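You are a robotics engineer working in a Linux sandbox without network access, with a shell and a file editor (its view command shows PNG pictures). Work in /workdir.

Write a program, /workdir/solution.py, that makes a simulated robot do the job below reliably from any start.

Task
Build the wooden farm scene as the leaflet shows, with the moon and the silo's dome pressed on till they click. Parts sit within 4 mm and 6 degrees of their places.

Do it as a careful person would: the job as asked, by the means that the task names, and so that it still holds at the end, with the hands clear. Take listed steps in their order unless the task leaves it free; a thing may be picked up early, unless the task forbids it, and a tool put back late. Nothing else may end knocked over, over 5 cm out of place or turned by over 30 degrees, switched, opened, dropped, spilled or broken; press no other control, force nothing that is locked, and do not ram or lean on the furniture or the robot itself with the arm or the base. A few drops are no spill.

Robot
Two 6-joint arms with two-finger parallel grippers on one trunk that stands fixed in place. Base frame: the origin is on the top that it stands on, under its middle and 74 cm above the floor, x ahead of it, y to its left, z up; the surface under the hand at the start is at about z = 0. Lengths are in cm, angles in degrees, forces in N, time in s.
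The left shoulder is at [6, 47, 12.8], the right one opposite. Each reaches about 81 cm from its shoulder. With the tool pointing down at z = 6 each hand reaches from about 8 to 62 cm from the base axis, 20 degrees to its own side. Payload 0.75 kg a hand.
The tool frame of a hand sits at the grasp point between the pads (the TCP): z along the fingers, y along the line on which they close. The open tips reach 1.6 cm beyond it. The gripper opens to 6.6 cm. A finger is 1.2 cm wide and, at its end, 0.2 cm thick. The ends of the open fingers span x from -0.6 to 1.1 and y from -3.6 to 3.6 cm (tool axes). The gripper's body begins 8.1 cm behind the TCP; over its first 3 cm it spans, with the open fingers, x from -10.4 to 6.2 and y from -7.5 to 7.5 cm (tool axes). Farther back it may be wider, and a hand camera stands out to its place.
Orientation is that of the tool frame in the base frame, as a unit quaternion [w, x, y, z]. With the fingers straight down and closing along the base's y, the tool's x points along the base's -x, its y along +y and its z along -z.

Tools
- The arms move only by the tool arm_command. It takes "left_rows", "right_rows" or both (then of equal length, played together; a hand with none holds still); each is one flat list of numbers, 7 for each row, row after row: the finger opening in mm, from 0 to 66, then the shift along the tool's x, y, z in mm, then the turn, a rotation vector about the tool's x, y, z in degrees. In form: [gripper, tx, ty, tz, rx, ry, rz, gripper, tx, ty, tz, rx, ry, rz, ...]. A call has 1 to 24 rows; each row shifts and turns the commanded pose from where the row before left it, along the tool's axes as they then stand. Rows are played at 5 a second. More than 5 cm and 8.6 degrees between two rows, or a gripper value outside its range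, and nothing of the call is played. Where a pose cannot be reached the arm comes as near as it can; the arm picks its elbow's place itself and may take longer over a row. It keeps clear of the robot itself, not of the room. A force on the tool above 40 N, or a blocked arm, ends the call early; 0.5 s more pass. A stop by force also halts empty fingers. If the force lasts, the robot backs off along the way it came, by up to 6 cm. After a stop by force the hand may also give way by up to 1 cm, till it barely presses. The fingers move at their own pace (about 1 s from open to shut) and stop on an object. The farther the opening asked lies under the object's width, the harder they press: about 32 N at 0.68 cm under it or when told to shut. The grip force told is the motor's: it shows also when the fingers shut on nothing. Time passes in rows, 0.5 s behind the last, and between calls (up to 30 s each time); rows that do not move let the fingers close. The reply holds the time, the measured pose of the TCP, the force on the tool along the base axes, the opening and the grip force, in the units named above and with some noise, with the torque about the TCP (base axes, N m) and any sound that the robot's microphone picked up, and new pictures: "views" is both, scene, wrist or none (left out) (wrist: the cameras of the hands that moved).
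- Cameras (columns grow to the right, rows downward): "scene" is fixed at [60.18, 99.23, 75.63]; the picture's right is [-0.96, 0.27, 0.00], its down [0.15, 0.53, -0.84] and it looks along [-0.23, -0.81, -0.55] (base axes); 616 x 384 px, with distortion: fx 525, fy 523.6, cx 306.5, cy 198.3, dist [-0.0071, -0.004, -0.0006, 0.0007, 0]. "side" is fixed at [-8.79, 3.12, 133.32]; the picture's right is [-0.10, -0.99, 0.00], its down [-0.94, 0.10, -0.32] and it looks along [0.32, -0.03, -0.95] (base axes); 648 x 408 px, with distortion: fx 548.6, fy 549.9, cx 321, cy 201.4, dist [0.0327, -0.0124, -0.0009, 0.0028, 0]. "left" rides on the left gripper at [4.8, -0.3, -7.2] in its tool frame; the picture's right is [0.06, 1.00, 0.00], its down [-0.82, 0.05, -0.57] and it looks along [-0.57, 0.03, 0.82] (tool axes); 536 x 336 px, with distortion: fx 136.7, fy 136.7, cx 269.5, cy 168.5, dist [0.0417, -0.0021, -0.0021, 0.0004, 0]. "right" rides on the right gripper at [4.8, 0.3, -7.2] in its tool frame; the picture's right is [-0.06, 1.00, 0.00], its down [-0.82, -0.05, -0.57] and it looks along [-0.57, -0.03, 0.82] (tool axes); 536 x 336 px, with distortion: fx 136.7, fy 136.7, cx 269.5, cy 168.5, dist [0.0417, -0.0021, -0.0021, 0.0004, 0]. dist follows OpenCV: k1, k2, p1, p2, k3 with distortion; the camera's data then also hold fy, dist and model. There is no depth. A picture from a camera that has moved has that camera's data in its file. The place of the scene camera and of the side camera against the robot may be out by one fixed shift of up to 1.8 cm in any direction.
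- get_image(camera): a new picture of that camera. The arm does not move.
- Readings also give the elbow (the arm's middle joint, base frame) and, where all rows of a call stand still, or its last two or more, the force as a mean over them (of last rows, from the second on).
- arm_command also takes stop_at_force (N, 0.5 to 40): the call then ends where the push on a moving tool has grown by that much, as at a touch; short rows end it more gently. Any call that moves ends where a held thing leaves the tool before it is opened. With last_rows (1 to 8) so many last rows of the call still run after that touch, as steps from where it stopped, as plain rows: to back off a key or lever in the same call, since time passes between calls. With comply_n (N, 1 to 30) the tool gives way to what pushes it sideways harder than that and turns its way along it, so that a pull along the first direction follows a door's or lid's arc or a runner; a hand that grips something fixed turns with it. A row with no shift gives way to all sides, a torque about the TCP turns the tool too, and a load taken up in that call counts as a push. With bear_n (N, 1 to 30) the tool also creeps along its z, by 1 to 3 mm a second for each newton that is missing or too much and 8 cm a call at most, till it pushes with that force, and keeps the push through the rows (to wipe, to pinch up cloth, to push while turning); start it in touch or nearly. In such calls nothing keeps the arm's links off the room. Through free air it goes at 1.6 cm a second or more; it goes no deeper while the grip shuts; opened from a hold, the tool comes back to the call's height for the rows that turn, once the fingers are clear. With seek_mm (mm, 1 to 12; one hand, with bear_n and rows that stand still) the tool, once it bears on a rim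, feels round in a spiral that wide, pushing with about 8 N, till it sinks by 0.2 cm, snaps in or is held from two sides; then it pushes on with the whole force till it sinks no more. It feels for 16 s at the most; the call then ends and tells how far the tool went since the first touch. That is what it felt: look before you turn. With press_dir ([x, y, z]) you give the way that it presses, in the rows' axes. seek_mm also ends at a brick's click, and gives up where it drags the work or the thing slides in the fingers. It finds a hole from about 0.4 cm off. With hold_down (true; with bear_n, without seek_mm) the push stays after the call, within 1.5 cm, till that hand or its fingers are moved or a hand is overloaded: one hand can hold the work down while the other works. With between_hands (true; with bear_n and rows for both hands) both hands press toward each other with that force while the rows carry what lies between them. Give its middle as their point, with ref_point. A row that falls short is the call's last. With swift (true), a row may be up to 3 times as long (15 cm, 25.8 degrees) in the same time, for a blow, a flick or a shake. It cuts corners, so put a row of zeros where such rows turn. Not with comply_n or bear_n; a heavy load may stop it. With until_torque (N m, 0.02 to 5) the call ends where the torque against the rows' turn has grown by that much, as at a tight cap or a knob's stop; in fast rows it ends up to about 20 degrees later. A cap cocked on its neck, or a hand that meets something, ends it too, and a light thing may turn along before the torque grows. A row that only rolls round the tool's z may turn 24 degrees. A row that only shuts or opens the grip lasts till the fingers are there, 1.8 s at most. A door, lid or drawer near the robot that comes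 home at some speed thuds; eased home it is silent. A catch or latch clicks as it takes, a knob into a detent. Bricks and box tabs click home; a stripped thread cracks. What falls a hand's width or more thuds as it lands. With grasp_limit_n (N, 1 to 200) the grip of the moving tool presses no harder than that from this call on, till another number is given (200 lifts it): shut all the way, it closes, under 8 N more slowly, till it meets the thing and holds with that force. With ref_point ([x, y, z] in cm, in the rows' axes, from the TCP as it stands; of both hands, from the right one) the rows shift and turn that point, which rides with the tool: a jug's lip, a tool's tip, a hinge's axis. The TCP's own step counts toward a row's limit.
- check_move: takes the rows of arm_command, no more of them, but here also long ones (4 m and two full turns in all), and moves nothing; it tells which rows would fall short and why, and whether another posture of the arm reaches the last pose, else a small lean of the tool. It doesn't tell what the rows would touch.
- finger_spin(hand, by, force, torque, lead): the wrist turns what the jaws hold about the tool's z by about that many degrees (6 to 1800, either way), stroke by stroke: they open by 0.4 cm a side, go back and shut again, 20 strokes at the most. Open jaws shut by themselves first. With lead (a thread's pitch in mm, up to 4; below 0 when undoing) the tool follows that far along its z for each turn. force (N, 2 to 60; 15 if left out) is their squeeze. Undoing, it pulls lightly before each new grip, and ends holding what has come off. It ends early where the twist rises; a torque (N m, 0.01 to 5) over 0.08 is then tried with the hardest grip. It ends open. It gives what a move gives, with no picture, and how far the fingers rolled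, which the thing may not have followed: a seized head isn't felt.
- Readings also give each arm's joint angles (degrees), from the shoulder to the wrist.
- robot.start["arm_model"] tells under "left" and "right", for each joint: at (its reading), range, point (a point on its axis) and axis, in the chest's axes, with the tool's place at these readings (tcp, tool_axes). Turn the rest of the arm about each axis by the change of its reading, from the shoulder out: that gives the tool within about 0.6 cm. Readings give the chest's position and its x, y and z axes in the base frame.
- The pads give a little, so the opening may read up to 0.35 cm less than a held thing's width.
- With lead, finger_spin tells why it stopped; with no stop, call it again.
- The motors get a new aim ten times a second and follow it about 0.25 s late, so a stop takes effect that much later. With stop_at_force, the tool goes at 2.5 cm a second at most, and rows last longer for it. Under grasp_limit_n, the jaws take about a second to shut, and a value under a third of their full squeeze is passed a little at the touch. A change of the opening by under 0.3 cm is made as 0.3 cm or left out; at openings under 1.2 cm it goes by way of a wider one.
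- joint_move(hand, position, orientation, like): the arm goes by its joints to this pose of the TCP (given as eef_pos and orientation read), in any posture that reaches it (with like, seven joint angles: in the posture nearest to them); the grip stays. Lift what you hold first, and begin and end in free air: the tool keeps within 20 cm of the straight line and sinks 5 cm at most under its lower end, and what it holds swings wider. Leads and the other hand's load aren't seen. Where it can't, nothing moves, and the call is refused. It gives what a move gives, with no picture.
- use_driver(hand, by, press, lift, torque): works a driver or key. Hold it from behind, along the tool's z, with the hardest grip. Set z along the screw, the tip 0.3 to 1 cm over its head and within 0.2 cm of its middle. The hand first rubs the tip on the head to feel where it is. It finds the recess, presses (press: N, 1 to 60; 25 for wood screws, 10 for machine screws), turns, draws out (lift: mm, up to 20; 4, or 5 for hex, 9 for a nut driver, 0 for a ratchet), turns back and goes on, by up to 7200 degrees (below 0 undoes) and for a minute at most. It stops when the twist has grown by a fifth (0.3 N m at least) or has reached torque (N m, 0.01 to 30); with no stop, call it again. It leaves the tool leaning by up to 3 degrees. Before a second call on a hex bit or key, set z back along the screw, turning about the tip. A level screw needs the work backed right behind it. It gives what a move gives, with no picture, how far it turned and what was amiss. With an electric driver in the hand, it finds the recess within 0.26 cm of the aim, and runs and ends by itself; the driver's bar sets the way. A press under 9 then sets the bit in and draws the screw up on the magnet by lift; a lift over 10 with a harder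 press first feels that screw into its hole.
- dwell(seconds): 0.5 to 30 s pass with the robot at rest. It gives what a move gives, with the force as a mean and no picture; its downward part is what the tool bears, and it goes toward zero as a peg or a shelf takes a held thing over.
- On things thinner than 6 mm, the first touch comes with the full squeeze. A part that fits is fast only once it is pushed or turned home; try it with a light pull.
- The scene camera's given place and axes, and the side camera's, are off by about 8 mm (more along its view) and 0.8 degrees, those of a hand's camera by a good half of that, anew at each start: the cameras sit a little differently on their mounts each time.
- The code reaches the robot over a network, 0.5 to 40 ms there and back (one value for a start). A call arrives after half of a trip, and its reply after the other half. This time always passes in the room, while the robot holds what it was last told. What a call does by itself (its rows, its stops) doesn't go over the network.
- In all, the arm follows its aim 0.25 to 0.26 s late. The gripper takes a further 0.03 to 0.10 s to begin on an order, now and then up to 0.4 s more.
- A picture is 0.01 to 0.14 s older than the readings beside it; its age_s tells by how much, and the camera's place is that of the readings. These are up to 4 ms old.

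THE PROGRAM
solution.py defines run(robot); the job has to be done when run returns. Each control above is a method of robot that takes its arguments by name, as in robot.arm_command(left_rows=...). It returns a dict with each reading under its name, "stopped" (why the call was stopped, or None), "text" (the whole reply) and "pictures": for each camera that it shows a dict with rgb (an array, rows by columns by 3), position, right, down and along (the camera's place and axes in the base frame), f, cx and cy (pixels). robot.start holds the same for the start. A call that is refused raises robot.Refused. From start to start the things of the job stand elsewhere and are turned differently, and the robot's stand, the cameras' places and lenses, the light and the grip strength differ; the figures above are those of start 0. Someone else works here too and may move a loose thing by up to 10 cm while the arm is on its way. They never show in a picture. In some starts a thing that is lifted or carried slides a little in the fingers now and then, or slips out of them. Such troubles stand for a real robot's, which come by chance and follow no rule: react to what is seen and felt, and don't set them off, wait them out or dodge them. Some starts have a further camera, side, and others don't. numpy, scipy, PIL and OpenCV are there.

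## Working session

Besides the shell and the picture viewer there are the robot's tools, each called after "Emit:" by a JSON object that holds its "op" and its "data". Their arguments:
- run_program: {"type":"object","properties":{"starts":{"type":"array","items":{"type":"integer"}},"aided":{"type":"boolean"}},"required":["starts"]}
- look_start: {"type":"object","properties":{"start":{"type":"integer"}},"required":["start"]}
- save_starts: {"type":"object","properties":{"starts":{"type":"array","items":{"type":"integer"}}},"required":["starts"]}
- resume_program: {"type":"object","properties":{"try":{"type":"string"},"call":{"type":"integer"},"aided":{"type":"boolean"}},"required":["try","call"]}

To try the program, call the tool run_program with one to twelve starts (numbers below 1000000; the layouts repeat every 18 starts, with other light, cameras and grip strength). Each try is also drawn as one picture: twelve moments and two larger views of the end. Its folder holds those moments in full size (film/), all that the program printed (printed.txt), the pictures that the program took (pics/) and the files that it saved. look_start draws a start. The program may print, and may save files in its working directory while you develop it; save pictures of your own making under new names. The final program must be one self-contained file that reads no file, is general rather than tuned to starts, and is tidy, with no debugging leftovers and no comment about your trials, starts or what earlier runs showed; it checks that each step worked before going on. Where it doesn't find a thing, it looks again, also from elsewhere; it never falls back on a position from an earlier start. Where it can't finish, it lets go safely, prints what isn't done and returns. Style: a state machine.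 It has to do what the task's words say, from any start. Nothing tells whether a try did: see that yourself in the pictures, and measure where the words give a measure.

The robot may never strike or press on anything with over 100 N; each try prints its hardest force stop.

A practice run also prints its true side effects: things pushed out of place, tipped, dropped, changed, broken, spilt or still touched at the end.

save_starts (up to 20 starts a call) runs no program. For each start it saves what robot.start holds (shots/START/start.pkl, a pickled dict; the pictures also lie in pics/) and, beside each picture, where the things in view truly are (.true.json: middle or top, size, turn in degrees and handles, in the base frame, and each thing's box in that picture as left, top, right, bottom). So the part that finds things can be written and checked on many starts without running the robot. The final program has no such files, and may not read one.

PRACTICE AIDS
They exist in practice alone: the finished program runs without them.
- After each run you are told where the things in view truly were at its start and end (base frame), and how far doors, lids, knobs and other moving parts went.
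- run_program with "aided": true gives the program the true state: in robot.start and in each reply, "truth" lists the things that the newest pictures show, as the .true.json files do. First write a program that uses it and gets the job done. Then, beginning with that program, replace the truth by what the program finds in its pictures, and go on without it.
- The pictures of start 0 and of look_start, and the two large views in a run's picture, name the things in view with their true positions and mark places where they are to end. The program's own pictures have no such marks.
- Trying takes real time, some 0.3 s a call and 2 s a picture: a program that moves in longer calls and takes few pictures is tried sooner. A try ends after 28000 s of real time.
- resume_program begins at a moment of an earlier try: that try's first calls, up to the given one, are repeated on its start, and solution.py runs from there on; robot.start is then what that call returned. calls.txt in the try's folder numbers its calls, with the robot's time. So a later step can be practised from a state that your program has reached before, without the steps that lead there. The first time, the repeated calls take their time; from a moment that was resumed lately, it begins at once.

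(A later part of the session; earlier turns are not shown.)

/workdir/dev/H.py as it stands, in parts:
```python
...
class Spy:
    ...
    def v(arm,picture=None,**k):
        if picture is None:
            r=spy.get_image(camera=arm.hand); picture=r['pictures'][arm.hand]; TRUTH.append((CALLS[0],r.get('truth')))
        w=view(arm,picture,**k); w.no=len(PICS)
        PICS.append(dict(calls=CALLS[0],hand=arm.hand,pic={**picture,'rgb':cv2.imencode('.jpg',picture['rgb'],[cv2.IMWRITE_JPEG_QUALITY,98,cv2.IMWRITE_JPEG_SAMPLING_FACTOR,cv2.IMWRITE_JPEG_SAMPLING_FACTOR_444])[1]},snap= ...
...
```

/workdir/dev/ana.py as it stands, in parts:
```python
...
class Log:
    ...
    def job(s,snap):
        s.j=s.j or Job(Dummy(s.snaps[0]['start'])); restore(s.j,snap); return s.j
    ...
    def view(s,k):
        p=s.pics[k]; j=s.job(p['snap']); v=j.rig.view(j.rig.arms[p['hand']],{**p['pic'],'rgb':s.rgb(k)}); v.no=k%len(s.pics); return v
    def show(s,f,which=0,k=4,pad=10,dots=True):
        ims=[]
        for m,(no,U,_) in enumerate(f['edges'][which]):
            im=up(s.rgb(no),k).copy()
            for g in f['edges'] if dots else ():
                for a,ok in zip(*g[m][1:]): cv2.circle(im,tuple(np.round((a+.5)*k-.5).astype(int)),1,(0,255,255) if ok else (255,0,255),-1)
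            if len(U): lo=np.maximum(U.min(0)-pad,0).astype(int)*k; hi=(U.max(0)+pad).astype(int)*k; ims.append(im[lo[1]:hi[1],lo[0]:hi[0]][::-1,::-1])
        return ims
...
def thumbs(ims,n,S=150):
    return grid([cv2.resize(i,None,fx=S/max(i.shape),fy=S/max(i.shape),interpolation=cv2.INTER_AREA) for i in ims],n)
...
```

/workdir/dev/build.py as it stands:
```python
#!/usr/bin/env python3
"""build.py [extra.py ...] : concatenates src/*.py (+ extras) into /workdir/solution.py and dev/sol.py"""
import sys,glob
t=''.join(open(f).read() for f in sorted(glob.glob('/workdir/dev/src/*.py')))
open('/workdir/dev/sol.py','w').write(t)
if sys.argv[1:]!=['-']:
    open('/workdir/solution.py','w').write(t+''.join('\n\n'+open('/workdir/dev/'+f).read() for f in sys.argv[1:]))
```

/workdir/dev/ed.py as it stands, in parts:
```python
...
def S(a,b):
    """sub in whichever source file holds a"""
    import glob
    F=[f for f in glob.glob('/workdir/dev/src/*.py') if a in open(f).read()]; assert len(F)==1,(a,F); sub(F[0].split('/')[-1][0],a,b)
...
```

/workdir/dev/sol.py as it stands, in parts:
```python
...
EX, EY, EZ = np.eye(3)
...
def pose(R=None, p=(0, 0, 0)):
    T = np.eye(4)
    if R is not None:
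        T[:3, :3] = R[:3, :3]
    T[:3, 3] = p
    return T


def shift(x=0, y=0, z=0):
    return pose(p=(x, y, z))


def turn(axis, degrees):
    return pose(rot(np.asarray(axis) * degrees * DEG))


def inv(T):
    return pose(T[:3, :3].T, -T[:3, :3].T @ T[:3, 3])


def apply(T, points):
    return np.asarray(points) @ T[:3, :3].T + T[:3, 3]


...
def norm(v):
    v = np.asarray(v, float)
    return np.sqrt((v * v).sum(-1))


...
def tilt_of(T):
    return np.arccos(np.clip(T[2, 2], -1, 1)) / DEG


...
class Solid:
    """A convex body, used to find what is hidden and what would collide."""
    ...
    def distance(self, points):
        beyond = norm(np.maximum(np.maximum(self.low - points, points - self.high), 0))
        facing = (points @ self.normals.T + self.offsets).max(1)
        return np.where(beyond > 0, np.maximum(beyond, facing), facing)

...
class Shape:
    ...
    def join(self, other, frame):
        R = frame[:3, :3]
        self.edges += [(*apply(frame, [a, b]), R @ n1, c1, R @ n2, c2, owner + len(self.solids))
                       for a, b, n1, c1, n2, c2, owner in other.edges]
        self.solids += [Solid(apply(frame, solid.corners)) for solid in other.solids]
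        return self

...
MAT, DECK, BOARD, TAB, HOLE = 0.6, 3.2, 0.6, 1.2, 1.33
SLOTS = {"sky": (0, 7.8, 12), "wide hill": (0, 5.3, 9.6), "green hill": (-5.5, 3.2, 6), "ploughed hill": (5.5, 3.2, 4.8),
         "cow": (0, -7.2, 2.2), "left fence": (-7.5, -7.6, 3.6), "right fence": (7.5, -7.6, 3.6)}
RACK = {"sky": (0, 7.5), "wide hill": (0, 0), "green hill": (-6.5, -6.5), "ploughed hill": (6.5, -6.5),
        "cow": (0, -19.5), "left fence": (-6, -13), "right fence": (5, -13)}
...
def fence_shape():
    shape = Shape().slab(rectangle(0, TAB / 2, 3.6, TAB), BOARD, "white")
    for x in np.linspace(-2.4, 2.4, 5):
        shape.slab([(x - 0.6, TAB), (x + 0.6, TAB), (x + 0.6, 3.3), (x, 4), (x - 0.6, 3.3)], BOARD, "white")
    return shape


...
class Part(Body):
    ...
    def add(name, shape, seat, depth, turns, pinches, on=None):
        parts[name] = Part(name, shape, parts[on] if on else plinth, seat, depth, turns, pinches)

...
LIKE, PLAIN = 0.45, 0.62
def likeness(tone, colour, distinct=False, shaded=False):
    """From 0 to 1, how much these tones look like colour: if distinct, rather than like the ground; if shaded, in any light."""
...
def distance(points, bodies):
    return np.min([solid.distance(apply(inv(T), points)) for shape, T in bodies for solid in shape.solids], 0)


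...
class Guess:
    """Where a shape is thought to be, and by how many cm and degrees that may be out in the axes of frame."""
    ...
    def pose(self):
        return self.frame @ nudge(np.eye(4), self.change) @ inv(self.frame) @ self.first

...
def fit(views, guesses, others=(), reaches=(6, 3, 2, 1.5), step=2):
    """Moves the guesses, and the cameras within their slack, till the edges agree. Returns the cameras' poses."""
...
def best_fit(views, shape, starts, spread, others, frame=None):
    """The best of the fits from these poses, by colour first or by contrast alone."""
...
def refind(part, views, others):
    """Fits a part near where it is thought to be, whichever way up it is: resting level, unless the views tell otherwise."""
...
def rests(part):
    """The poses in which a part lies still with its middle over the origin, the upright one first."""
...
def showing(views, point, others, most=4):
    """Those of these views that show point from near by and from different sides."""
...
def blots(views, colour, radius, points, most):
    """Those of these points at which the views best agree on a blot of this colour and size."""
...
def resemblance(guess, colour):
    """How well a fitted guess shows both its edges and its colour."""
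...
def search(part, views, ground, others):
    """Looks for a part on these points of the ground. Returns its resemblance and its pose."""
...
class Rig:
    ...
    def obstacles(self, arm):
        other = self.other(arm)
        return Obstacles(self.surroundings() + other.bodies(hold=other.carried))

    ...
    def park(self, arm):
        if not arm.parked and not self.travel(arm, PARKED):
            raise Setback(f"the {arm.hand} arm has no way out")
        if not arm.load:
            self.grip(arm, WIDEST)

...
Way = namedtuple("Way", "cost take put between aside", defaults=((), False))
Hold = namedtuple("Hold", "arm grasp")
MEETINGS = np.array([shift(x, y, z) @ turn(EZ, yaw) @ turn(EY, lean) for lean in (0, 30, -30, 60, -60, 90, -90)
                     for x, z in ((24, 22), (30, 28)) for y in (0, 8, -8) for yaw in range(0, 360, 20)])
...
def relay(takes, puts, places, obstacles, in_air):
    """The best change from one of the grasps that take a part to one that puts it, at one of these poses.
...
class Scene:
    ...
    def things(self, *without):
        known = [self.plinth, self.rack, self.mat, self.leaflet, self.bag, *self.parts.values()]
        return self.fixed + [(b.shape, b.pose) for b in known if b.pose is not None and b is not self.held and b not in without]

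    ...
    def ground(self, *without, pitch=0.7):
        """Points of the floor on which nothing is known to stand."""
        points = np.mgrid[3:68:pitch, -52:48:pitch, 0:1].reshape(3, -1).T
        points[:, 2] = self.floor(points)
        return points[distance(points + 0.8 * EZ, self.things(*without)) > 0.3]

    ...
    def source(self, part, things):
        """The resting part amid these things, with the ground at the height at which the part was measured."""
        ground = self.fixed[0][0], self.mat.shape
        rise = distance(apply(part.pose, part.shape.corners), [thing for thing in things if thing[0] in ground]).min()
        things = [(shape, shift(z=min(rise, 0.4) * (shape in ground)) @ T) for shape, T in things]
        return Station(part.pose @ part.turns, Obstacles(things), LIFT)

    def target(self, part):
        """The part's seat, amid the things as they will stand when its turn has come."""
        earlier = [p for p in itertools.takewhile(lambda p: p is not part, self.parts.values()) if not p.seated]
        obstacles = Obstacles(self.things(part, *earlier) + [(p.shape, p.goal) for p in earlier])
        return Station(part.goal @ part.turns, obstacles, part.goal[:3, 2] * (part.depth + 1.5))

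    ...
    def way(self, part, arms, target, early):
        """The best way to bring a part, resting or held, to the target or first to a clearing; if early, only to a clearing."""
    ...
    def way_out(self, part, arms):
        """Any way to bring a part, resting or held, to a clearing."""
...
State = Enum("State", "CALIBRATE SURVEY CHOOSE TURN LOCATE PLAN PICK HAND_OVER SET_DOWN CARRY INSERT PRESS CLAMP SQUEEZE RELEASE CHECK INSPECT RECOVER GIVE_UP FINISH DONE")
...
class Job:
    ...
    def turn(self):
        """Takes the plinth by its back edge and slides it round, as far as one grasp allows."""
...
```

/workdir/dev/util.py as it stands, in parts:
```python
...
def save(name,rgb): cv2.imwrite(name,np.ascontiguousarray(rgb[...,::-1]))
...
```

```bash
cd /workdir/dev; ./b | sed 's/ the [a-z ]* is not where it was//g'
```

```text
038_start75 sky:l2 <181 NB DROP moon> moo:r1 wh:l1 <372 NB DROP ploughed hill> <411 LOCATE ploughed hill> <437 PLAN ploughed hill no hand can bring the ploughed hill to its place> <445 PLAN ploughed hill no hand can bring the ploughed hill to its place> <453 PLAN ploughed hill no hand can bring the ploughed hill to its place> <461 PLAN ploughed hill no hand can bring the ploughed hill to its place> <461 SKIP ploughed hill> gh:l1 <529 NB DROP house> hou:r1 <626 NB DROP silo> <652 LOCATE silo> sil:r1 <730 NB DROP barn> bar:r2 <833 NB DROP house roof> hrf:r1 <928 NB DROP dome> dom:r2(0.86 0.12 4.46) <1020 NB snap -0.50 13.40> dom:r0(0.83 0.38 5.45) <1052 NB DROP barn roof> brf:r1 <1145 NB DROP tall fir> tfr:r1 <1242 NB DROP left fir> <1267 LOCATE left fir> lfr:aside <1399 NB hard route right> <1399 PICK left fir> <1415 PICK left fir> <1432 PICK left fir> <1432 SKIP left fir> rfr:r1 <1511 NB DROP autumn tree> <1536 LOCATE autumn tree> at:r1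 <1618 NB DROP cow> <1643 LOCATE cow> <1653 NB hard route right> <1653 SURVEY cow the cow is not found> <1728 SURVEY cow the cow is not found> <1799 SURVEY cow the cow is not found> <1870 NB hard route right> <1870 SURVEY cow the cow is not found> <1870 SKIP cow> <1947 NB DROP left fence> <2002 INSERT left fence the left fence has shifted in the fingers> lfe:aside <2010 NB parked other> lfe:l1(0.77 0.23 1.44) <2108 NB DROP right fence> <2141 PICK right fence> <2153 PICK right fence the fingers did not close on the right fence> <2184 PICK right fence> <2197 PICK right fence> <2203 LOCATE right fence> <2203 SKIP right fence> <2209 NB final left fir 0.00 0.00 34.3 -26.28 -0.02 -29.03 -99.98 -22.62> <2209 NB final cow 0.00 0.00 3.08 -27.66 -51.97 0.07 0.11 90.04> <2209 NB final right fence 0.00 0.00 -3.84 -27.44 -52. 0.09 0.01 90.42> calls 2223
038_start76 sky:l1 <155 NB parked other> <167 NB DROP moon> moo:r1 wh:l1 <358 NB DROP ploughed hill> <397 LOCATE ploughed hill> <429 PLAN ploughed hill no hand can bring the ploughed hill to its place> <437 PLAN ploughed hill no hand can bring the ploughed hill to its place> <445 PLAN ploughed hill no hand can bring the ploughed hill to its place> <453 PLAN ploughed hill no hand can bring the ploughed hill to its place> <453 SKIP ploughed hill> gh:l1 <523 NB DROP house> hou:r1 <620 NB DROP silo> <645 LOCATE silo> sil:aside sil:r1 <768 NB DROP barn> bar:r2 <876 NB DROP house roof> hrf:r1 <968 NB DROP dome> dom:r1 <1049 NB snap -1.40 14.30> dom:r0 <1079 NB DROP barn roof> brf:r2 <1182 NB DROP tall fir> tfr:r1 <1281 NB DROP left fir> lfr:r2 rfr:r1 <1453 NB DROP autumn tree> at:r1 <1555 NB DROP cow> <1580 LOCATE cow> <1590 SURVEY cow the cow is not found> <1668 SURVEY cow the cow is not found> <1756 SURVEY cow the cow is not found> <1838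 SURVEY cow the cow is not found> <1838 SKIP cow> <1923 NB DROP left fence> <1978 INSERT left fence the left fence has shifted in the fingers> <1985 PLAN left fence no hand can bring the left fence to its place> <1987 PLAN left fence no hand can bring the left fence to its place> <1989 PLAN left fence no hand can bring the left fence to its place> <1991 PLAN left fence no hand can bring the left fence to its place> calls 2008
038_start78 bar:aside sky:l3 <229 NB DROP moon> moo:r1 wh:l2 <427 NB DROP ploughed hill> <466 LOCATE ploughed hill> <547 PICK ploughed hill> <555 NB hard route right> <563 PLAN ploughed hill no hand can bring the ploughed hill to its place> <571 PLAN ploughed hill no hand can bring the ploughed hill to its place> <579 PICK ploughed hill> <579 SKIP ploughed hill> gh:l2 <662 NB DROP house> hou:r1 <756 NB DROP silo> <781 LOCATE silo> <791 SURVEY silo the silo is not found> <866 SURVEY silo the silo is not found> <943 SURVEY silo the silo is not found> <1020 SURVEY silo the silo is not found> <1020 SKIP silo> <1101 NB DROP barn> bar:l1 <1198 NB DROP house roof> hrf:r1 <1291 NB DROP barn roof> brf:l2 <1399 NB DROP tall fir> <1426 LOCATE tall fir> tfr:aside tfr:r1 <1556 NB DROP left fir> lfr:r1 rfr:r1 <1714 NB DROP autumn tree> <1739 LOCATE autumn tree> <1749 NB hard route right> <1749 NB hard route right> <1749 SURVEY autumn tree the autumn tree is not found> <1822 SURVEY autumn tree the autumn tree is not found> <1894 NB hard route right> <1894 NB hard route right> <1894 SURVEY autumn tree the autumn tree is not found> <1967 NB hard route right> <1967 SURVEY autumn tree the autumn tree is not found> <1967 SKIP autumn tree> <2046 NB DROP cow> <2071 LOCATE cow> <2081 NB hard route right> <2081 NB hard route right> ?cow 0.56 18 25.07 28.8 2.91 99 <2157 PLAN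 cow no hand can bring the cow to its place> <2165 PLAN cow no hand can bring the cow to its place> <2173 PLAN cow no hand can bring the cow to its place> <2182 PLAN cow no hand can bring the cow to its place> <2182 SKIP cow> <2188 NB DROP left fence> <2221 PICK left fence> <2233 PICK left fence> <2245 PICK left fence> <2257 PLAN left fence no hand can bring the left fence to its place> <2265 PLAN left fence no hand can bring the left fence to its place> <2265 SKIP left fence> <2271 NB DROP right fence> <2296 LOCATE right fence> <2306 NB hard route right> <2306 NB hard route right> <2306 SURVEY right fence the right fence is not found> <2385 NB hard route right> <2385 NB hard route right> <2385 SURVEY right fence the right fence is not found> <2465 NB hard route right> ?right fence 0.55 19 56.38 -4.14 3.96 154 <2547 PLAN right fence no hand can bring the right fence to its place> <2555 PLAN right fence no hand can bring the right fence to its place> <2555 SKIP right fence> <2555 NB final silo 0.00 0.00 4.32 -35.69 -53.19 0. 0.02 90.14> <2555 NB final autumn tree 0.00 0.00 1.96 -31.58 -51.86 0.01 0.02 90.28> <2555 NB final left fence 0.33 60.00 -25.71 5.29 -2.83 -6.84 2.42 -0.42> <2555 NB final right fence 0.02 1.00 -0.47 29.56 2.33 2.79 -175.95 -18.87> calls 2571
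```

```bash
cd /workdir/dev; ./w 038_start75 1255 1435 'stick|pq|down|plinth|== REC|== CHO' 120; python3 -c "
from PIL import Image
im=Image.open('/workdir/runs/038_start78/film.png'); print(im.size)
w,h=im.size; im.crop((0,h-520,w,h)).resize((w*3//4,390)).save('/tmp/a.png')"
```

```text
== LOCATE left fir call 1267
located 0.08 [0.52 1.34 0.28 -3.35 -4.15 -1.83]
around 0.60
SETBACK LOCATE left fir the left fir is not where it was 
== LOCATE left fir call 1277
== SURVEY left fir call 1277
found left fir 0.65 17 [46.82 -34.18 2.55] 102
== LOCATE left fir call 1348
located 0.66 [-0.05 0.01 0.09 -1.71 0.09 0.89]
== PLAN left fir call 1354
plan right right True 7.23 15.49 4.45
== PICK left fir call 1354
again 0.65 48.78 78.00 [0.02 -0.01 -0.01 -0.06 0.01 -0.2]
grip 2.12 33.30 [0.02 -0.1 0.18 0.41 -0.04 -0.14]
== SET_DOWN left fir call 1372
== LOCATE left fir call 1390
located 0.53 [0.02 -0.01 0.13 -2.24 1.17 -2.09]
== PLAN left fir call 1399
plan left left False 2.53 54.00 4.45
== PICK left fir call 1399
NB hard route right
again 0.49 13.05 58.25 [0.09 -0.03 0.03 -0.1 0.02 -0.3]
SETBACK PICK left fir the left fir is not where it was 
== LOCATE left fir call 1407
located 0.60 [-0. -0.01 0.04 -0.04 0.16 -0.13]
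== PLAN left fir call 1415
plan left left False 2.53 54.03 4.45
== PICK left fir call 1415
again 0.49 10.45 58.25 [0.03 -0.03 0.02 -0.02 -0. -0.13]
SETBACK PICK left fir the left fir is not where it was 
== LOCATE left fir call 1424
located 0.52 [-0. -0.01 -0.03 -0.07 -0.02 0.41]
== PLAN left fir call 1432
plan left left False 2.54 54.03 4.45
== PICK left fir call 1432
again 0.44 9.49 58.50 [0.01 0.01 -0.02 0.03 -0. 0.02]
SETBACK PICK left fir the left fir is not where it was 
SKIP left fir
(1280, 1000)
```

View /tmp/a.png

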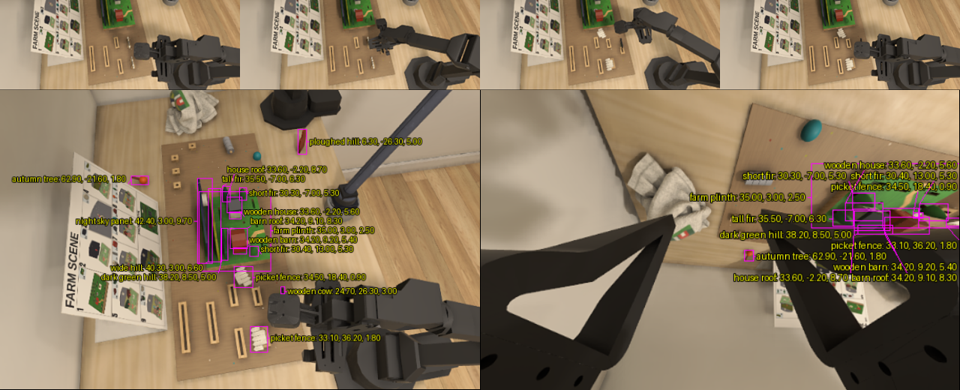

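```bash
cd /workdir/dev; cat > sl.py <<'E'
import glob,sys,re
for d in sorted(sum((glob.glob(f'/workdir/runs/{r}_*') for r in sys.argv[1:]),[])):
    o=[];fresh=False
    for l in open(d+'/notes.txt'):
        w=l.replace('[',' ').replace(']',' ').split()
        if not w: continue
        if w[0]=='==': part=' '.join(w[2:-4]); st=w[1]
        if w[0]=='grip': fresh=True
        if 'left the tool' in l: o.append(f'SLIP {part}')
        if w[:2]==['in','hand'] and fresh:
            fresh=False; v=list(map(float,w[4:10]))
            if abs(v[0])>.33 or abs(v[2])>.33 or abs(v[4])>4: o.append(f'{part} {v[0]} {v[2]} {v[4]}')
        if w[0]=='SETBACK' and ('not where' in l or 'moved' in l) and w[1]!='LOCATE': o.append('MOVED '+part)
    print(d.split('/')[-1],'; '.join(o))
E
python3 sl.py 032 034 036; ./w 032_start59 847 880 'stick|pq|plinth' 120
```

```text
032_start54 
032_start55 
032_start56 
032_start57 
032_start58 
032_start59 green hill -0.12 0.07 6.64; SLIP house roof
032_start60 
032_start61 autumn tree 0.14 -0.19 -18.55
032_start62 
034_start57 
034_start61 MOVED None; silo -0.06 0.4 -0.29
034_start63 MOVED moon
034_start64 house -0.01 0.48 1.11
034_start65 barn roof -0.06 0.36 1.1
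034_start66 
034_start67 moon 0.03 -0.07 -4.08
034_start68 moon 0.14 -0.07 -5.0
034_start69 MOVED barn
034_start70 
034_start71 
036_start72 autumn tree 0.24 -0.09 -9.93; autumn tree 0.3 -0.19 -15.64
036_start73 
036_start74 
036_start75 SLIP barn roof
036_start76 
036_start77 
036_start78 MOVED house
036_start79 
036_start80 wide hill 1.49 0.57 0.22; barn roof -0.37 0.95 0.23; autumn tree 0.04 0.02 -4.33
== CARRY house roof call 847
STOPPED 848 stopped in row 7 (right hand): the held thing left the tool; the commanded pose is now the measured one
SETBACK CARRY house roof the right arm was stopped on its way 
== RECOVER house roof call 848
== LOCATE house roof call 857
located 0.00 [0.14 0.19 -0.11 0.01 -0.01 -2.42]
around 0.89
SETBACK LOCATE house roof the house roof is not where it was 
== RECOVER house roof call 865
== LOCATE house roof call 867
located 0.76 [-0. 0.01 -0. -0.06 -0.05 0.02]
== PLAN house roof call 873
plan right right False 1.89 8.79 5.80
== PICK house roof call 873
again 0.82 78.87 89.50 [-0. -0.01 0.01 -0.06 -0.1 -0.05]
grip 3.53 28.10 [0.08 -0.06 0.14 -0.18 -0.19 0.12]
```

```bash
cd /workdir/dev; cat > x.py <<'E'
from ana import *
L=Log('038_start75')
ims=[]
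for f in L.fits:
    if f['by']=='seize' and (1399<f['calls']<1425 or 2141<f['calls']): print(f['calls']); ims+=L.show(f,0,4,20)[:2]
save('/tmp/a.png',thumbs(ims,6,170))
E
python3 x.py; ./w 038_start75 2108 2203 'stick|pq|down|plinth|== REC|== CHO' 120
```

```text
1405
1422
2145
2157
2189
2201
== PLAN right fence call 2108
plan left left False 2.11 9.04 1.80
== PICK right fence call 2108
again 0.78 76.83 89.75 [0.01 -0.01 0.01 -0.52 -0.21 -0.26]
grip 0.49 32.60 [-0.02 -0. 0.1 0.16 -0.02 -0.45]
NB DROP right fence
== LOCATE right fence call 2133
located 0.38 [1.29 0.29 -0.19 4.64 -10.92 8.69]
== PLAN right fence call 2141
plan left left False 2.37 9.09 1.80
== PICK right fence call 2141
again 0.33 25.04 90.00 [0.04 -0.08 0.04 -0.71 -0.16 -2.31]
SETBACK PICK right fence the right fence is not where it was 
== LOCATE right fence call 2147
located 0.34 [0.53 -0.01 0.01 1.23 18.75 -4.61]
== PLAN right fence call 2153
plan left left False 2.11 9.01 1.80
== PICK right fence call 2153
again 0.35 31.69 103.25 [-0.01 -0.1 0.07 -0.14 -0.38 -1.8]
grip 0.00 26.10 [-0.05 -0.01 0.14 0.32 -0.08 0.48]
SETBACK PICK right fence the fingers did not close on the right fence 
== LOCATE right fence call 2176
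located 0.35 [0.13 -0.03 -0.08 -9.82 -5.52 -2.95]
== PLAN right fence call 2184
plan left left False 2.19 9.08 1.80
== PICK right fence call 2184
again 0.35 26.73 92.75 [0.02 0.1 -0.01 -1.51 -0.35 -0.08]
SETBACK PICK right fence the right fence is not where it was 
== LOCATE right fence call 2191
located 0.33 [-0.07 0.01 -0.05 -6.45 7.14 1.09]
== PLAN right fence call 2197
plan left left False 2.13 9.07 1.80
== PICK right fence call 2197
again 0.28 20.53 92.50 [0.08 0.02 -0.02 -0.46 0.73 -1.34]
SETBACK PICK right fence the right fence is not where it was 
== LOCATE right fence call 2203
located 0.27 [-0.61 -0.3 0.16 -2.56 7.69 3.14]
around 0.37
SETBACK LOCATE right fence the right fence is not where it was 
SKIP right fence
```

View /tmp/a.png

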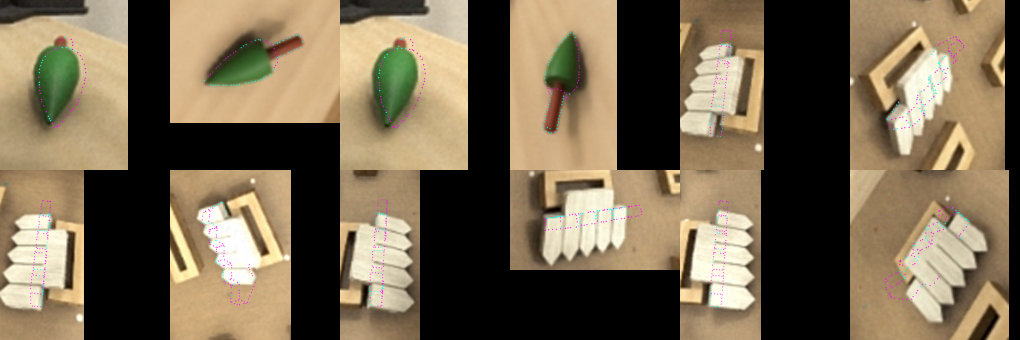

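```bash
cd /workdir/dev; ./w 038_start76 1940 1986 'pq|down|plinth|== REC|== CHO' 120;  ./w 038_start75 1960 2020 'pq|down|plinth|== REC|== CHO' 120; cat > x.py <<'E'
import glob,collections,numpy as np
D=collections.defaultdict(list);A=collections.defaultdict(list)
for d in sum((glob.glob(f'/workdir/runs/{r}_*') for r in('032','034','036')),[]):
    seen=set()
    for l in open(d+'/notes.txt'):
        w=l.split()
        if w and w[0]=='==': part=' '.join(w[2:-4])
        if w and w[0]=='located' and part not in seen: D[part].append(float(w[1])); seen.add(part)
        if w and w[0]=='again': A[part].append(round(float(w[2])/float(w[3]),2))
for k,v in D.items(): print(k,sorted(v)[:4],np.median(v),'again',sorted(A[k])[:3])
E
python3 x.py
```

```text
== LOCATE left fence call 1948
located 0.58 [0.04 0.15 0.39 1.91 2.34 -0.33]
== PLAN left fence call 1956
plan left left False 1.85 9.02 2.80
== PICK left fence call 1956
again 0.52 29.33 91.50 [0.05 0.01 -0.03 -0.58 0.4 -0.21]
grip 0.51 32.80 [-0.05 0.03 0.1 -0.16 -0.07 0.11]
== CARRY left fence call 1973
== INSERT left fence call 1978
stick 0.50 119.75 0.80 113.75
in hand 0.80 113.75 [0.01 -0.02 -0.76 -0.33 -0.67 0.02]
measure 0.79 [0.01 -0.02 -0.04 -0.47 -0.06 0.09] 0.84 [-0.01 -0.05 -0.09 0.02 0.21 -0.27]
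SETBACK INSERT left fence the left fence has shifted in the fingers 
== PLAN left fence call 1985
SETBACK PLAN left fence no hand can bring the left fence to its place 
== LOCATE left fence call 1972
located 0.56 [-1.17 -0.39 0.21 -3.02 2.49 1.47]
== PLAN left fence call 1980
plan left left False 1.69 0.07 2.80
== PICK left fence call 1980
again 0.50 37.68 99.25 [-0. 0.02 0.02 -0.41 0.3 0.09]
grip 0.52 32.50 [-0.13 0.03 0.12 0.05 0.22 -0.1]
== CARRY left fence call 1997
== INSERT left fence call 2002
stick 0.54 123.75 0.70 118.25
in hand 0.70 118.25 [0.21 -0.04 -0.83 0.05 -7.12 -0.4]
measure 0.67 [-0.09 -0.04 0.04 0.43 0.6 -0.18] 0.73 [0.17 -0.37 0.03 0.34 0.11 0.28]
SETBACK INSERT left fence the left fence has shifted in the fingers 
== PLAN left fence call 2010
plan left left True 0.66 6.75 2.80
== SET_DOWN left fence call 2010
NB parked other
sky [0.65, 0.67, 0.68, 0.69] 0.81 again [0.53, 0.62, 0.72]
moon [0.61, 0.63, 0.64, 0.65] 0.71 again [0.0, 0.62, 0.65]
wide hill [0.78, 0.78, 0.8, 0.81] 0.86 again [0.7, 0.72, 0.75]
ploughed hill [0.85, 0.86, 0.87, 0.87] 0.91 again [0.6, 0.72, 0.74]
green hill [0.84, 0.84, 0.86, 0.87] 0.89 again [0.71, 0.73, 0.73]
house [0.06, 0.68, 0.71, 0.72] 0.79 again [0.09, 0.74, 0.75]
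silo [0.71, 0.76, 0.76, 0.76] 0.8 again [0.6, 0.66, 0.67]
barn [0.74, 0.74, 0.75, 0.75] 0.81 again [0.0, 0.8, 0.81]
house roof [0.0, 0.53, 0.65, 0.68] 0.78 again [0.61, 0.69, 0.72]
dome [0.84, 0.85, 0.85, 0.87] 0.91 again [0.67, 0.91, 0.92]
barn roof [0.73, 0.75, 0.76, 0.78] 0.86 again [0.68, 0.77, 0.78]
tall fir [0.75, 0.8, 0.82, 0.84] 0.88 again [0.69, 0.72, 0.78]
left fir [0.78, 0.79, 0.8, 0.82] 0.87 again [0.55, 0.61, 0.64]
right fir [0.62, 0.72, 0.75, 0.77] 0.86 again [0.66, 0.72, 0.74]
autumn tree [0.69, 0.77, 0.78, 0.8] 0.85 again [0.69, 0.73, 0.79]
cow [0.64, 0.65, 0.67, 0.68] 0.695 again [0.66, 0.69, 0.73]
left fence [0.62, 0.67, 0.67, 0.69] 0.75 again [0.77, 0.8, 0.81]
right fence [0.64, 0.64, 0.66, 0.66] 0.725 again [0.69, 0.72, 0.72]
```

```bash
cd /workdir/dev; cat > y.py <<'E'
from ed import *
S("resemblance(guess, part.colour) < (0.3 if part.name in RACK else LIKE)","resemblance(guess, part.colour) < LIKE")
S('''    free = max((best_fit(views, part.shape, [part.pose @ flip], (1, 1, 0.3, 5, 5, 10), others) for flip in part.flips), key=merit)
''','''    spread = 1, 1, 0.3, 5, 5, 10
    free = max((best_fit(views, part.shape, [part.pose @ flip], spread, others) for flip in part.flips), key=merit)
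    if free.quality < 0.7:
        starts = [shift(*way * 1.2 * axis) @ free.pose for axis in np.eye(3) for way in (1, -1)]
        free = max(free, best_fit(views, part.shape, starts, spread, others), key=merit)
''')
S('''        guess = Guess(part.shape, part.pose, (0.3, 0.3, 0.1, 1, 1, 3), shift(*part.centre))
        fit([rig.view(arm)] + self.views, [guess], self.scene.things(part), (3, 2, 1.5))
''','''        for view in self.views if arm is not self.viewer else ():
            view.slack = 0.3, 0.3
        guess = best_fit([rig.view(arm)] + self.views, part.shape, [part.pose], (0.3, 0.3, 0.1, 1, 1, 3), self.scene.things(part))
''')
S('''        arm = min(self.arms, key=lambda a: norm(a.shoulder - part.centre))
        self.rig.park''','''        arm = self.viewer = min(self.arms, key=lambda a: norm(a.shoulder - part.centre))
        self.rig.park''')
S("        giver, taker = giving.arm, taking.arm\n","        giver, taker, self.viewer = giving.arm, taking.arm, taking.arm\n")
S("search(part, views, self.ground(), self.things())","search(part, views, self.ground(self.rack), self.things())")
S("ground = scene.ground(part)\n","ground = scene.ground(part, scene.rack)\n")
E
python3 y.py; python3 build.py -; cat > x.py <<'E'
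from ana import *
import time
for r,cases in (('038_start75',[('cow',1643,1651),('right fence',2133,2141),('left fence',1972,1980),('left fir',1267,1275),('silo',652,661)]),('038_start76',[('cow',1580,1588),('left fence',1948,1956)]),('038_start78',[('cow',2071,2079),('left fence',2213,2221),('right fence',2296,2304),('silo',781,789)])):
  L=Log(r)
  for n,a,b in cases:
    ks=[k for k,p in enumerate(L.pics) if a<p['calls']<=b and p['snap']['state']=='LOCATE'][:2]
    vs=[L.view(k) for k in ks]; j=L.job(L.pics[ks[-1]]['snap']); S=j.scene; p=j.parts[n]; t=time.time()
    g=refind(p,vs,S.things(p)); gr=S.ground(p,S.rack)
    m,T=search(p,vs,gr[norm((gr-p.centre)[:,:2])<15],S.things(p))
    print(r[-2:],n,len(vs),'refind',round(resemblance(g,p.colour),2),apply(g.pose,p.shape.centre),'search',round(m,2),T is not None and (apply(T,p.shape.centre),round(tilt_of(T))),round(time.time()-t))
E
python3 x.py
```

```text
75 cow 2 refind 0.11 [25.36 30.17  2.75] search 0.18 (array([26.39, 30.27,  2.44]), 1) 4
75 right fence 2 refind 0.36 [32.98 25.24  2.43] search 0.3 (array([32.45, 25.75,  2.17]), 179) 7
75 left fence 2 refind 0.7 [30.98 35.45  3.71] search 0.39 (array([29.86, 33.93,  2.51]), 173) 5
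75 left fir 2 refind 0.11 [ 48.84 -33.24   4.35] search 0.6 (array([ 50.03, -33.44,   1.88]), 102) 1
75 silo 2 refind 0.77 [ 16.35 -22.68   3.36] search 0.78 (array([ 16.35, -22.69,   3.37]), 0) 1
76 cow 2 refind 0.13 [20.17 25.47  2.68] search 0.23 (array([23.46, 25.54,  1.09]), 97) 5
76 left fence 2 refind 0.77 [26.24 31.5   3.76] search 0.39 (array([26.18, 32.54,  3.28]), 94) 5
78 cow 2 refind 0.19 [25.99 30.06  1.83] search 0.54 (array([25.  , 26.39,  2.89]), 97) 3
78 left fence 2 refind 0.42 [33.12 36.39  2.29] search 0.31 (array([32.88, 36.41,  2.41]), 174) 5
78 right fence 2 refind 0.19 [31.7  25.23  2.85] search 0.46 (array([35.36, 16.57,  1.02]), 89) 7
78 silo 2 refind 0.17 [ 31.62 -35.76   3.52] search 0.37 (array([ 31.56, -29.82,   1.7 ]), 90) 1
```

```bash
cd /workdir/dev; cat > y.py <<'E'
from ed import *
S("self.bulk = shape.solids[number]","self.bulk = Solid(shape.corners) if name in SLOTS else shape.solids[number]")
S('''                             (1, 1, 0.3, 4, 4, 15), shift(*ground[k]) @ shift(z=height)) for yaw in range(0, span, 30)]
            for guess in guesses if near else ():
                fit(near, [guess], others, (5, 3, 3), 3)
''','''                             spread, shift(*ground[k]) @ shift(z=height)) for yaw in range(0, span, 30)]
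            for guess in guesses if near else ():
                fit(near, [guess], others, reaches, 3)
''')
S('''    best = 0, None
''','''    best = 0, None
    spread, reaches = ((1, 1, 0.6, 8, 8, 15), (10, 7, 5, 3, 3)) if part.name in SLOTS else ((1, 1, 0.3, 4, 4, 15), (5, 3, 3))
''')
E
python3 y.py; python3 build.py -; cat > x.py <<'E'
from ana import *
import time
ims=[]
for r,cases in (('038_start75',[('cow',1643,1651),('right fence',2133,2141)]),('038_start76',[('cow',1580,1588)]),('038_start78',[('cow',2071,2079),('left fence',2213,2221),('right fence',2296,2304),('silo',781,789)])):
  L=Log(r)
  for n,a,b in cases:
    ks=[k for k,p in enumerate(L.pics) if a<p['calls']<=b and p['snap']['state']=='LOCATE'][:2]
    vs=[L.view(k) for k in ks]; j=L.job(L.pics[ks[-1]]['snap']); S=j.scene; p=j.parts[n]; t=time.time()
    gr=S.ground(p,S.rack)
    m,T=search(p,vs,gr[norm((gr-p.centre)[:,:2])<15],S.things(p))
    print(r[-2:],n,'search',round(m,2),T is not None and (apply(T,p.shape.centre),round(tilt_of(T))),round(time.time()-t))
    g=Guess(p.shape,T,np.zeros(6)); fit(vs,[g],S.things(p),(1.5,)); ims+=L.show(FITS[-1],0,4,14)
save('/tmp/a.png',thumbs(ims,6,170))
E
sed -i 's/^ims=\[\]/ims=[]\ndef fit(*a,f=fit): return f(*a)/' x.py; python3 x.py
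```

```text
75 cow search 0.41 (array([27.43, 31.28,  1.61]), 109) 8
75 right fence search 0.73 (array([33.96, 25.24,  1.53]), 113) 6
76 cow search 0.41 (array([22.79, 25.35,  1.5 ]), 109) 7
78 cow search 0.54 (array([25.01, 26.4 ,  2.89]), 99) 4
78 left fence search 0.79 (array([33.53, 36.36,  1.66]), 119) 6
78 right fence search 0.51 (array([34.87, 18.47,  0.91]), 88) 8
78 silo search 0.37 (array([ 31.56, -29.82,   1.7 ]), 90) 1
```

View /tmp/a.png

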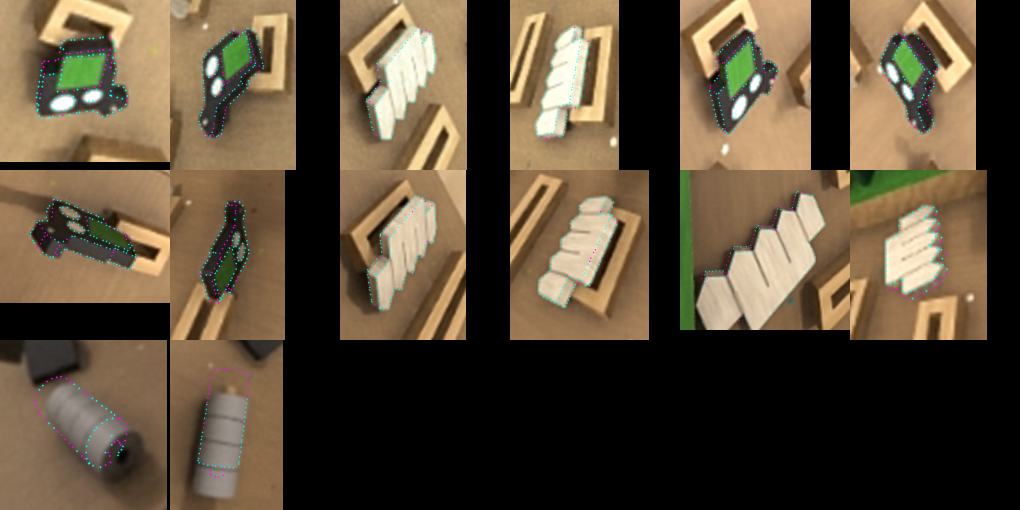

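```bash
cd /workdir/dev; cat > y.py <<'E'
from ed import *
S('''def refind(part, views, others):
    """Fits a part near where it is thought to be, whichever''','''def refind(part, place, views, others):
    """Fits a part near this pose, whichever''')
S("[part.pose @ flip], spread","[place @ flip], spread")
S("refind(part, self.views, scene.things(part))","refind(part, part.pose, self.views, scene.things(part))")
D('search','''def search(part, views, ground, others):
    """Looks for a part on these points of the ground. Returns its resemblance and its pose."""
    def merit(guess):
        sunk = max(0, max(-0.4, spot[2] - 1) - apply(guess.pose, part.shape.corners)[:, 2].min())
        free = distance(apply(guess.pose, [part.bulk.centre]), others)[0] > 0
        return free * (resemblance(guess, part.colour) - 0.06 * bool(number) - sunk)

    best = 0, None
    spread, reaches = ((1, 1, 0.6, 8, 8, 15), (10, 7, 5, 3, 3)) if part.name in SLOTS else ((1, 1, 0.3, 4, 4, 15), (5, 3, 3))
    for number, rest in enumerate(rests(part)):
        *middle, height = apply(rest, part.bulk.centre)
        span = 1 if part.round and abs(rest[2, 2]) > 0.99 else 180 if number == 0 and part.name not in SLOTS else 360
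        for spot in ground[blots(views, part.colour, np.median(part.bulk.high - part.bulk.low) / 2, ground + height * EZ, 4 if number else 7)]:
            near = showing(views, spot + height * EZ, others)
            guesses = [Guess(part.shape, shift(*spot) @ turn(EZ, yaw) @ inv(shift(*middle)) @ rest, spread, shift(*spot + height * EZ))
                       for yaw in range(0, span, 30) if near]
            for guess in guesses:
                fit(near, [guess], others, reaches, 3)
            for guess in sorted(guesses, key=lambda g: -g.quality)[:2]:
                fit(near, [guess], others, (3, 2, 2, 1.5))
                if number and max(0.3, best[0] - 0.05) < merit(guess) < PLAIN:
                    guess = max(guess, refind(part, guess.pose, near, others), key=merit)
                best = max(best, (merit(guess), guess.pose), key=lambda b: b[0])
        if best[0] > PLAIN:
            break
    return best''')
S('''            inner.append((likeness(tones, colour) + likeness(tones, colour, shaded=True)) / 2)
''','''            inner.append(np.max([likeness(tones, c) + likeness(tones, c, shaded=True) for c in palette], 0) / 2)
''')
S('''    inner = []
''','''    inner, palette = [], {colour} | guess.shape.paints - {"black"}
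''')
S("        self.patches.append((inv(frame), np.float32(outline), colour))\n","        self.paints.add(colour)\n")
S("self.faces, self.patches = [], [], [], []","self.faces, self.paints = [], [], [], set()")
E
grep -n patches src/*.py; python3 y.py; python3 build.py -; cat >> x.py <<'E'
E
sed -i 's/ims+=L.show(FITS\[-1\],0,4,14)/ims+=(ortho(L,FITS[-1])+ortho(L,FITS[-1],T@turn(EZ,180)))*(n=="cow")/; s/thumbs(ims,6,170)/thumbs(ims,4,280)/' x.py; python3 x.py
```

```text
src/a_base.py:150:        self.solids, self.edges, self.faces, self.patches = [], [], [], []
src/a_base.py:185:        self.patches.append((inv(frame), np.float32(outline), colour))
src/h_job.py:91:        patches = [green_patch(rig.view(arm, rig.robot.start["pictures"][arm.hand])) for arm in self.arms]
src/h_job.py:92:        area, place = max(patches, key=lambda patch: patch[0])
75 cow search 0.57 (array([27.42, 31.27,  1.64]), 109) 8
75 right fence search 0.73 (array([33.96, 25.24,  1.53]), 113) 6
76 cow search 0.59 (array([22.79, 25.36,  1.5 ]), 109) 8
78 cow search 0.66 (array([25.01, 26.4 ,  2.89]), 99) 4
78 left fence search 0.79 (array([33.53, 36.36,  1.66]), 119) 7
78 right fence search 0.58 (array([34.9 , 18.47,  0.84]), 89) 9
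78 silo search 0.62 (array([ 31.61, -30.77,   1.87]), 90) 1
```

View /tmp/a.png

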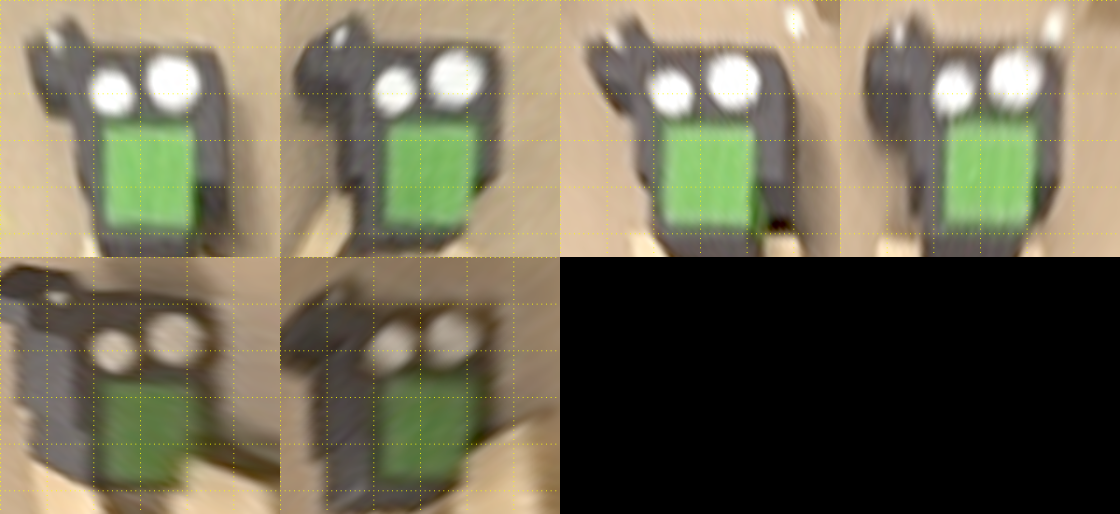

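```bash
cd /workdir/dev; cat > y.py <<'E'
from ed import *
S('''        if not ways and (early or holds):
            return self.way_out(part, arms)
''','''        if not ways and not early and part.name in SLOTS:
            spare = [(g.cost, [Hold(arm, g)]) for arm in arms for g in options if g.pinch is part.pinches[-1] and g.cost < 1]
            ways = [Way(cost, take, put, between, True) for cost, (take, *between, put) in relay(takes[:20], spare, meetings, obstacles, True)]
        if not ways and (early or holds):
            return self.way_out(part, arms)
''')
S("relay(takes, puts, MEETINGS @ shift(*-part.shape.centre), obstacles, True)","relay(takes, puts, meetings, obstacles, True)")
S("        source = self.source(part, obstacles.bodies)\n        holds","        source, meetings = self.source(part, obstacles.bodies), MEETINGS @ shift(*-part.shape.centre)\n        holds")
S('''"""The best way to bring a part, resting or held, to the target or first to a clearing; if early, only to a clearing."""''',
'''"""The best way to bring a part, resting or held, to the target or first aside; if early, only aside.

        Aside is a clearing, or for a board the other hand.
        """''')
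S("[*(((x, 0, z), EY, BOARD) for x, z in spots), *edgewise]","[*edgewise, *(((x, 0, z), EY, BOARD) for x, z in spots)]")
S("fence_shape(), [(0, 2.6)],","fence_shape(), [(0, 2.6), (2.3, 2.6)],")
S("[(0.1, 2.9)], [(","[(0.1, 2.9), (-1.8, 3.95)], [(")
S("return State.SET_DOWN if self.way.aside else State.HAND_OVER if self.way.between else State.CARRY","return State.HAND_OVER if self.way.between else State.SET_DOWN if self.way.aside else State.CARRY")
S("        rig.park(giver)\n        return State.CARRY","        rig.park(giver)\n        return State.PLAN if self.way.aside else State.CARRY")
S('''            merit[norm(points - spots[-1]) < 7] = -np.inf
''','''            merit[(norm(points - spots[-1]) < 7) | ((len(spots) == 4) & (points[:, 1] < -8))] = -np.inf
''')
S("while len(spots) < 4 and","while len(spots) < 5 and")
S('''not behind the plinth, the roomiest first."""''','''not behind the plinth; the last spot suits the left arm."""''')
E
python3 y.py; python3 build.py -; cat > x.py <<'E'
from ana import *
import time
rs=np.random.default_rng(0)
def show(j,p):
    S=j.scene; t0=time.time(); w=S.way(p,j.arms,S.target(p),False)
    print('  ',w and (round(float(w.cost),1),w.take.arm.hand,w.put.arm.hand,w.take.grasp.pinch[0],w.take.grasp.width,w.put.grasp.pinch[0],w.aside),round(time.time()-t0),end='')
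    if w and w.aside and w.between:
        a=w.put.arm; a.load,a.grasp,a.hold=p,w.put.grasp,inv(w.put.grasp.tool); S.held=p; show(j,p)
    else: print()
for r,cases in (('038_start75',[('cow',1643,1651),('right fence',2133,2141)]),('038_start76',[('cow',1580,1588)]),('038_start78',[('cow',2071,2079),('left fence',2213,2221),('right fence',2296,2304),('silo',781,789)])):
  L=Log(r)
  for n,a,b in cases:
    ks=[k for k,p in enumerate(L.pics) if a<p['calls']<=b and p['snap']['state']=='LOCATE'][:2]
    vs=[L.view(k) for k in ks]; j=L.job(L.pics[ks[-1]]['snap']); S=j.scene; p=j.parts[n]; t=time.time()
    gr=S.ground(p,S.rack)
    m,p.pose=search(p,vs,gr[norm((gr-p.centre)[:,:2])<15],S.things(p))
    print(r[-2:],n,end=''); show(j,p)
  s=[s for s in L.snaps if s['state']=='PLAN' and s['part']=='ploughed hill'][-1]; j=L.job(s); print('ph',j.part.centre,end=''); show(j,j.part)
  s=[s for s in L.snaps if s['state']=='PLAN' and s['part']=='left fence' and s['held']][:1]
  if s: j=L.job(s[0]); print('held fence',end=''); show(j,j.part)
  for n in ('cow','left fence'):
    j=L.job([s for s in L.snaps if s['state']=='PLAN' and s['part']==n][0]); print('normal',n,end=''); show(j,j.part)
E
python3 x.py
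```

```text
75 cow   (8.5, 'left', 'right', (0.18, 0, 1.9), 3.2, (0.1, 0, 2.9), False) 1
75 right fence   (7.0, 'left', 'right', (0, 0, 2.2), 6, (0, 0, 2.6), False) 1
ph [ 25.27 -25.34   0.96]   (7.5, 'right', 'left', (1.2, 0, 2.6), 5.2, (-2, 0, 2.8), True) 2   (5.0, 'left', 'right', (-2, 0, 2.8), 0.6, (4.2, 0, 4.7), False) 1
held fence   (0.7, 'left', 'left', (0, 0, 2.6), 0.6, (0, 0, 2.6), True) 1
normal cow   (2.2, 'left', 'left', (0.1, 0, 2.9), 0.6, (0.1, 0, 2.9), False) 0
normal left fence   (1.8, 'left', 'left', (0, 0, 2.6), 0.6, (0, 0, 2.6), False) 0
76 cow   (7.6, 'left', 'right', (0.18, 0, 1.9), 3.2, (0.1, 0, 2.9), False) 1
ph [14.1  -4.91  0.64]   (11.0, 'right', 'left', (1.2, 0, 2.6), 5.2, (-2, 0, 2.8), True) 3   (4.6, 'left', 'right', (-2, 0, 2.8), 0.6, (4.2, 0, 4.7), False) 1
held fence   (0.7, 'left', 'left', (0, 0, 2.6), 0.6, (0, 0, 2.6), True) 1
normal cow   (2.1, 'left', 'left', (0.1, 0, 2.9), 0.6, (0.1, 0, 2.9), False) 0
normal left fence   (2.0, 'left', 'left', (2.3, 0, 2.6), 0.6, (2.3, 0, 2.6), False) 0
78 cow   (5.0, 'left', 'left', (-1.8, 0, 3.95), 0.6, (-1.8, 0, 3.95), False) 1
78 left fence   (7.4, 'left', 'right', (0, 0, 2.2), 6, (0, 0, 2.6), False) 1
78 right fence   (8.6, 'left', 'right', (-2.4, 0, 2.6), 2.8, (2.3, 0, 2.6), False) 1
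78 silo   (2.4, 'right', 'right', (0, 0, 4.6), 2.6, (0, 0, 4.6), False) 0
ph [  6.58 -26.01   4.9 ]   (8.0, 'left', 'right', (-2, 0, 2.8), 0.6, (3.9, 0, 4.4), False) 1
normal cow   (1.7, 'left', 'left', (0.1, 0, 2.9), 0.6, (0.1, 0, 2.9), False) 0
normal left fence   (2.0, 'left', 'left', (0, 0, 2.6), 0.6, (0, 0, 2.6), False) 0
```

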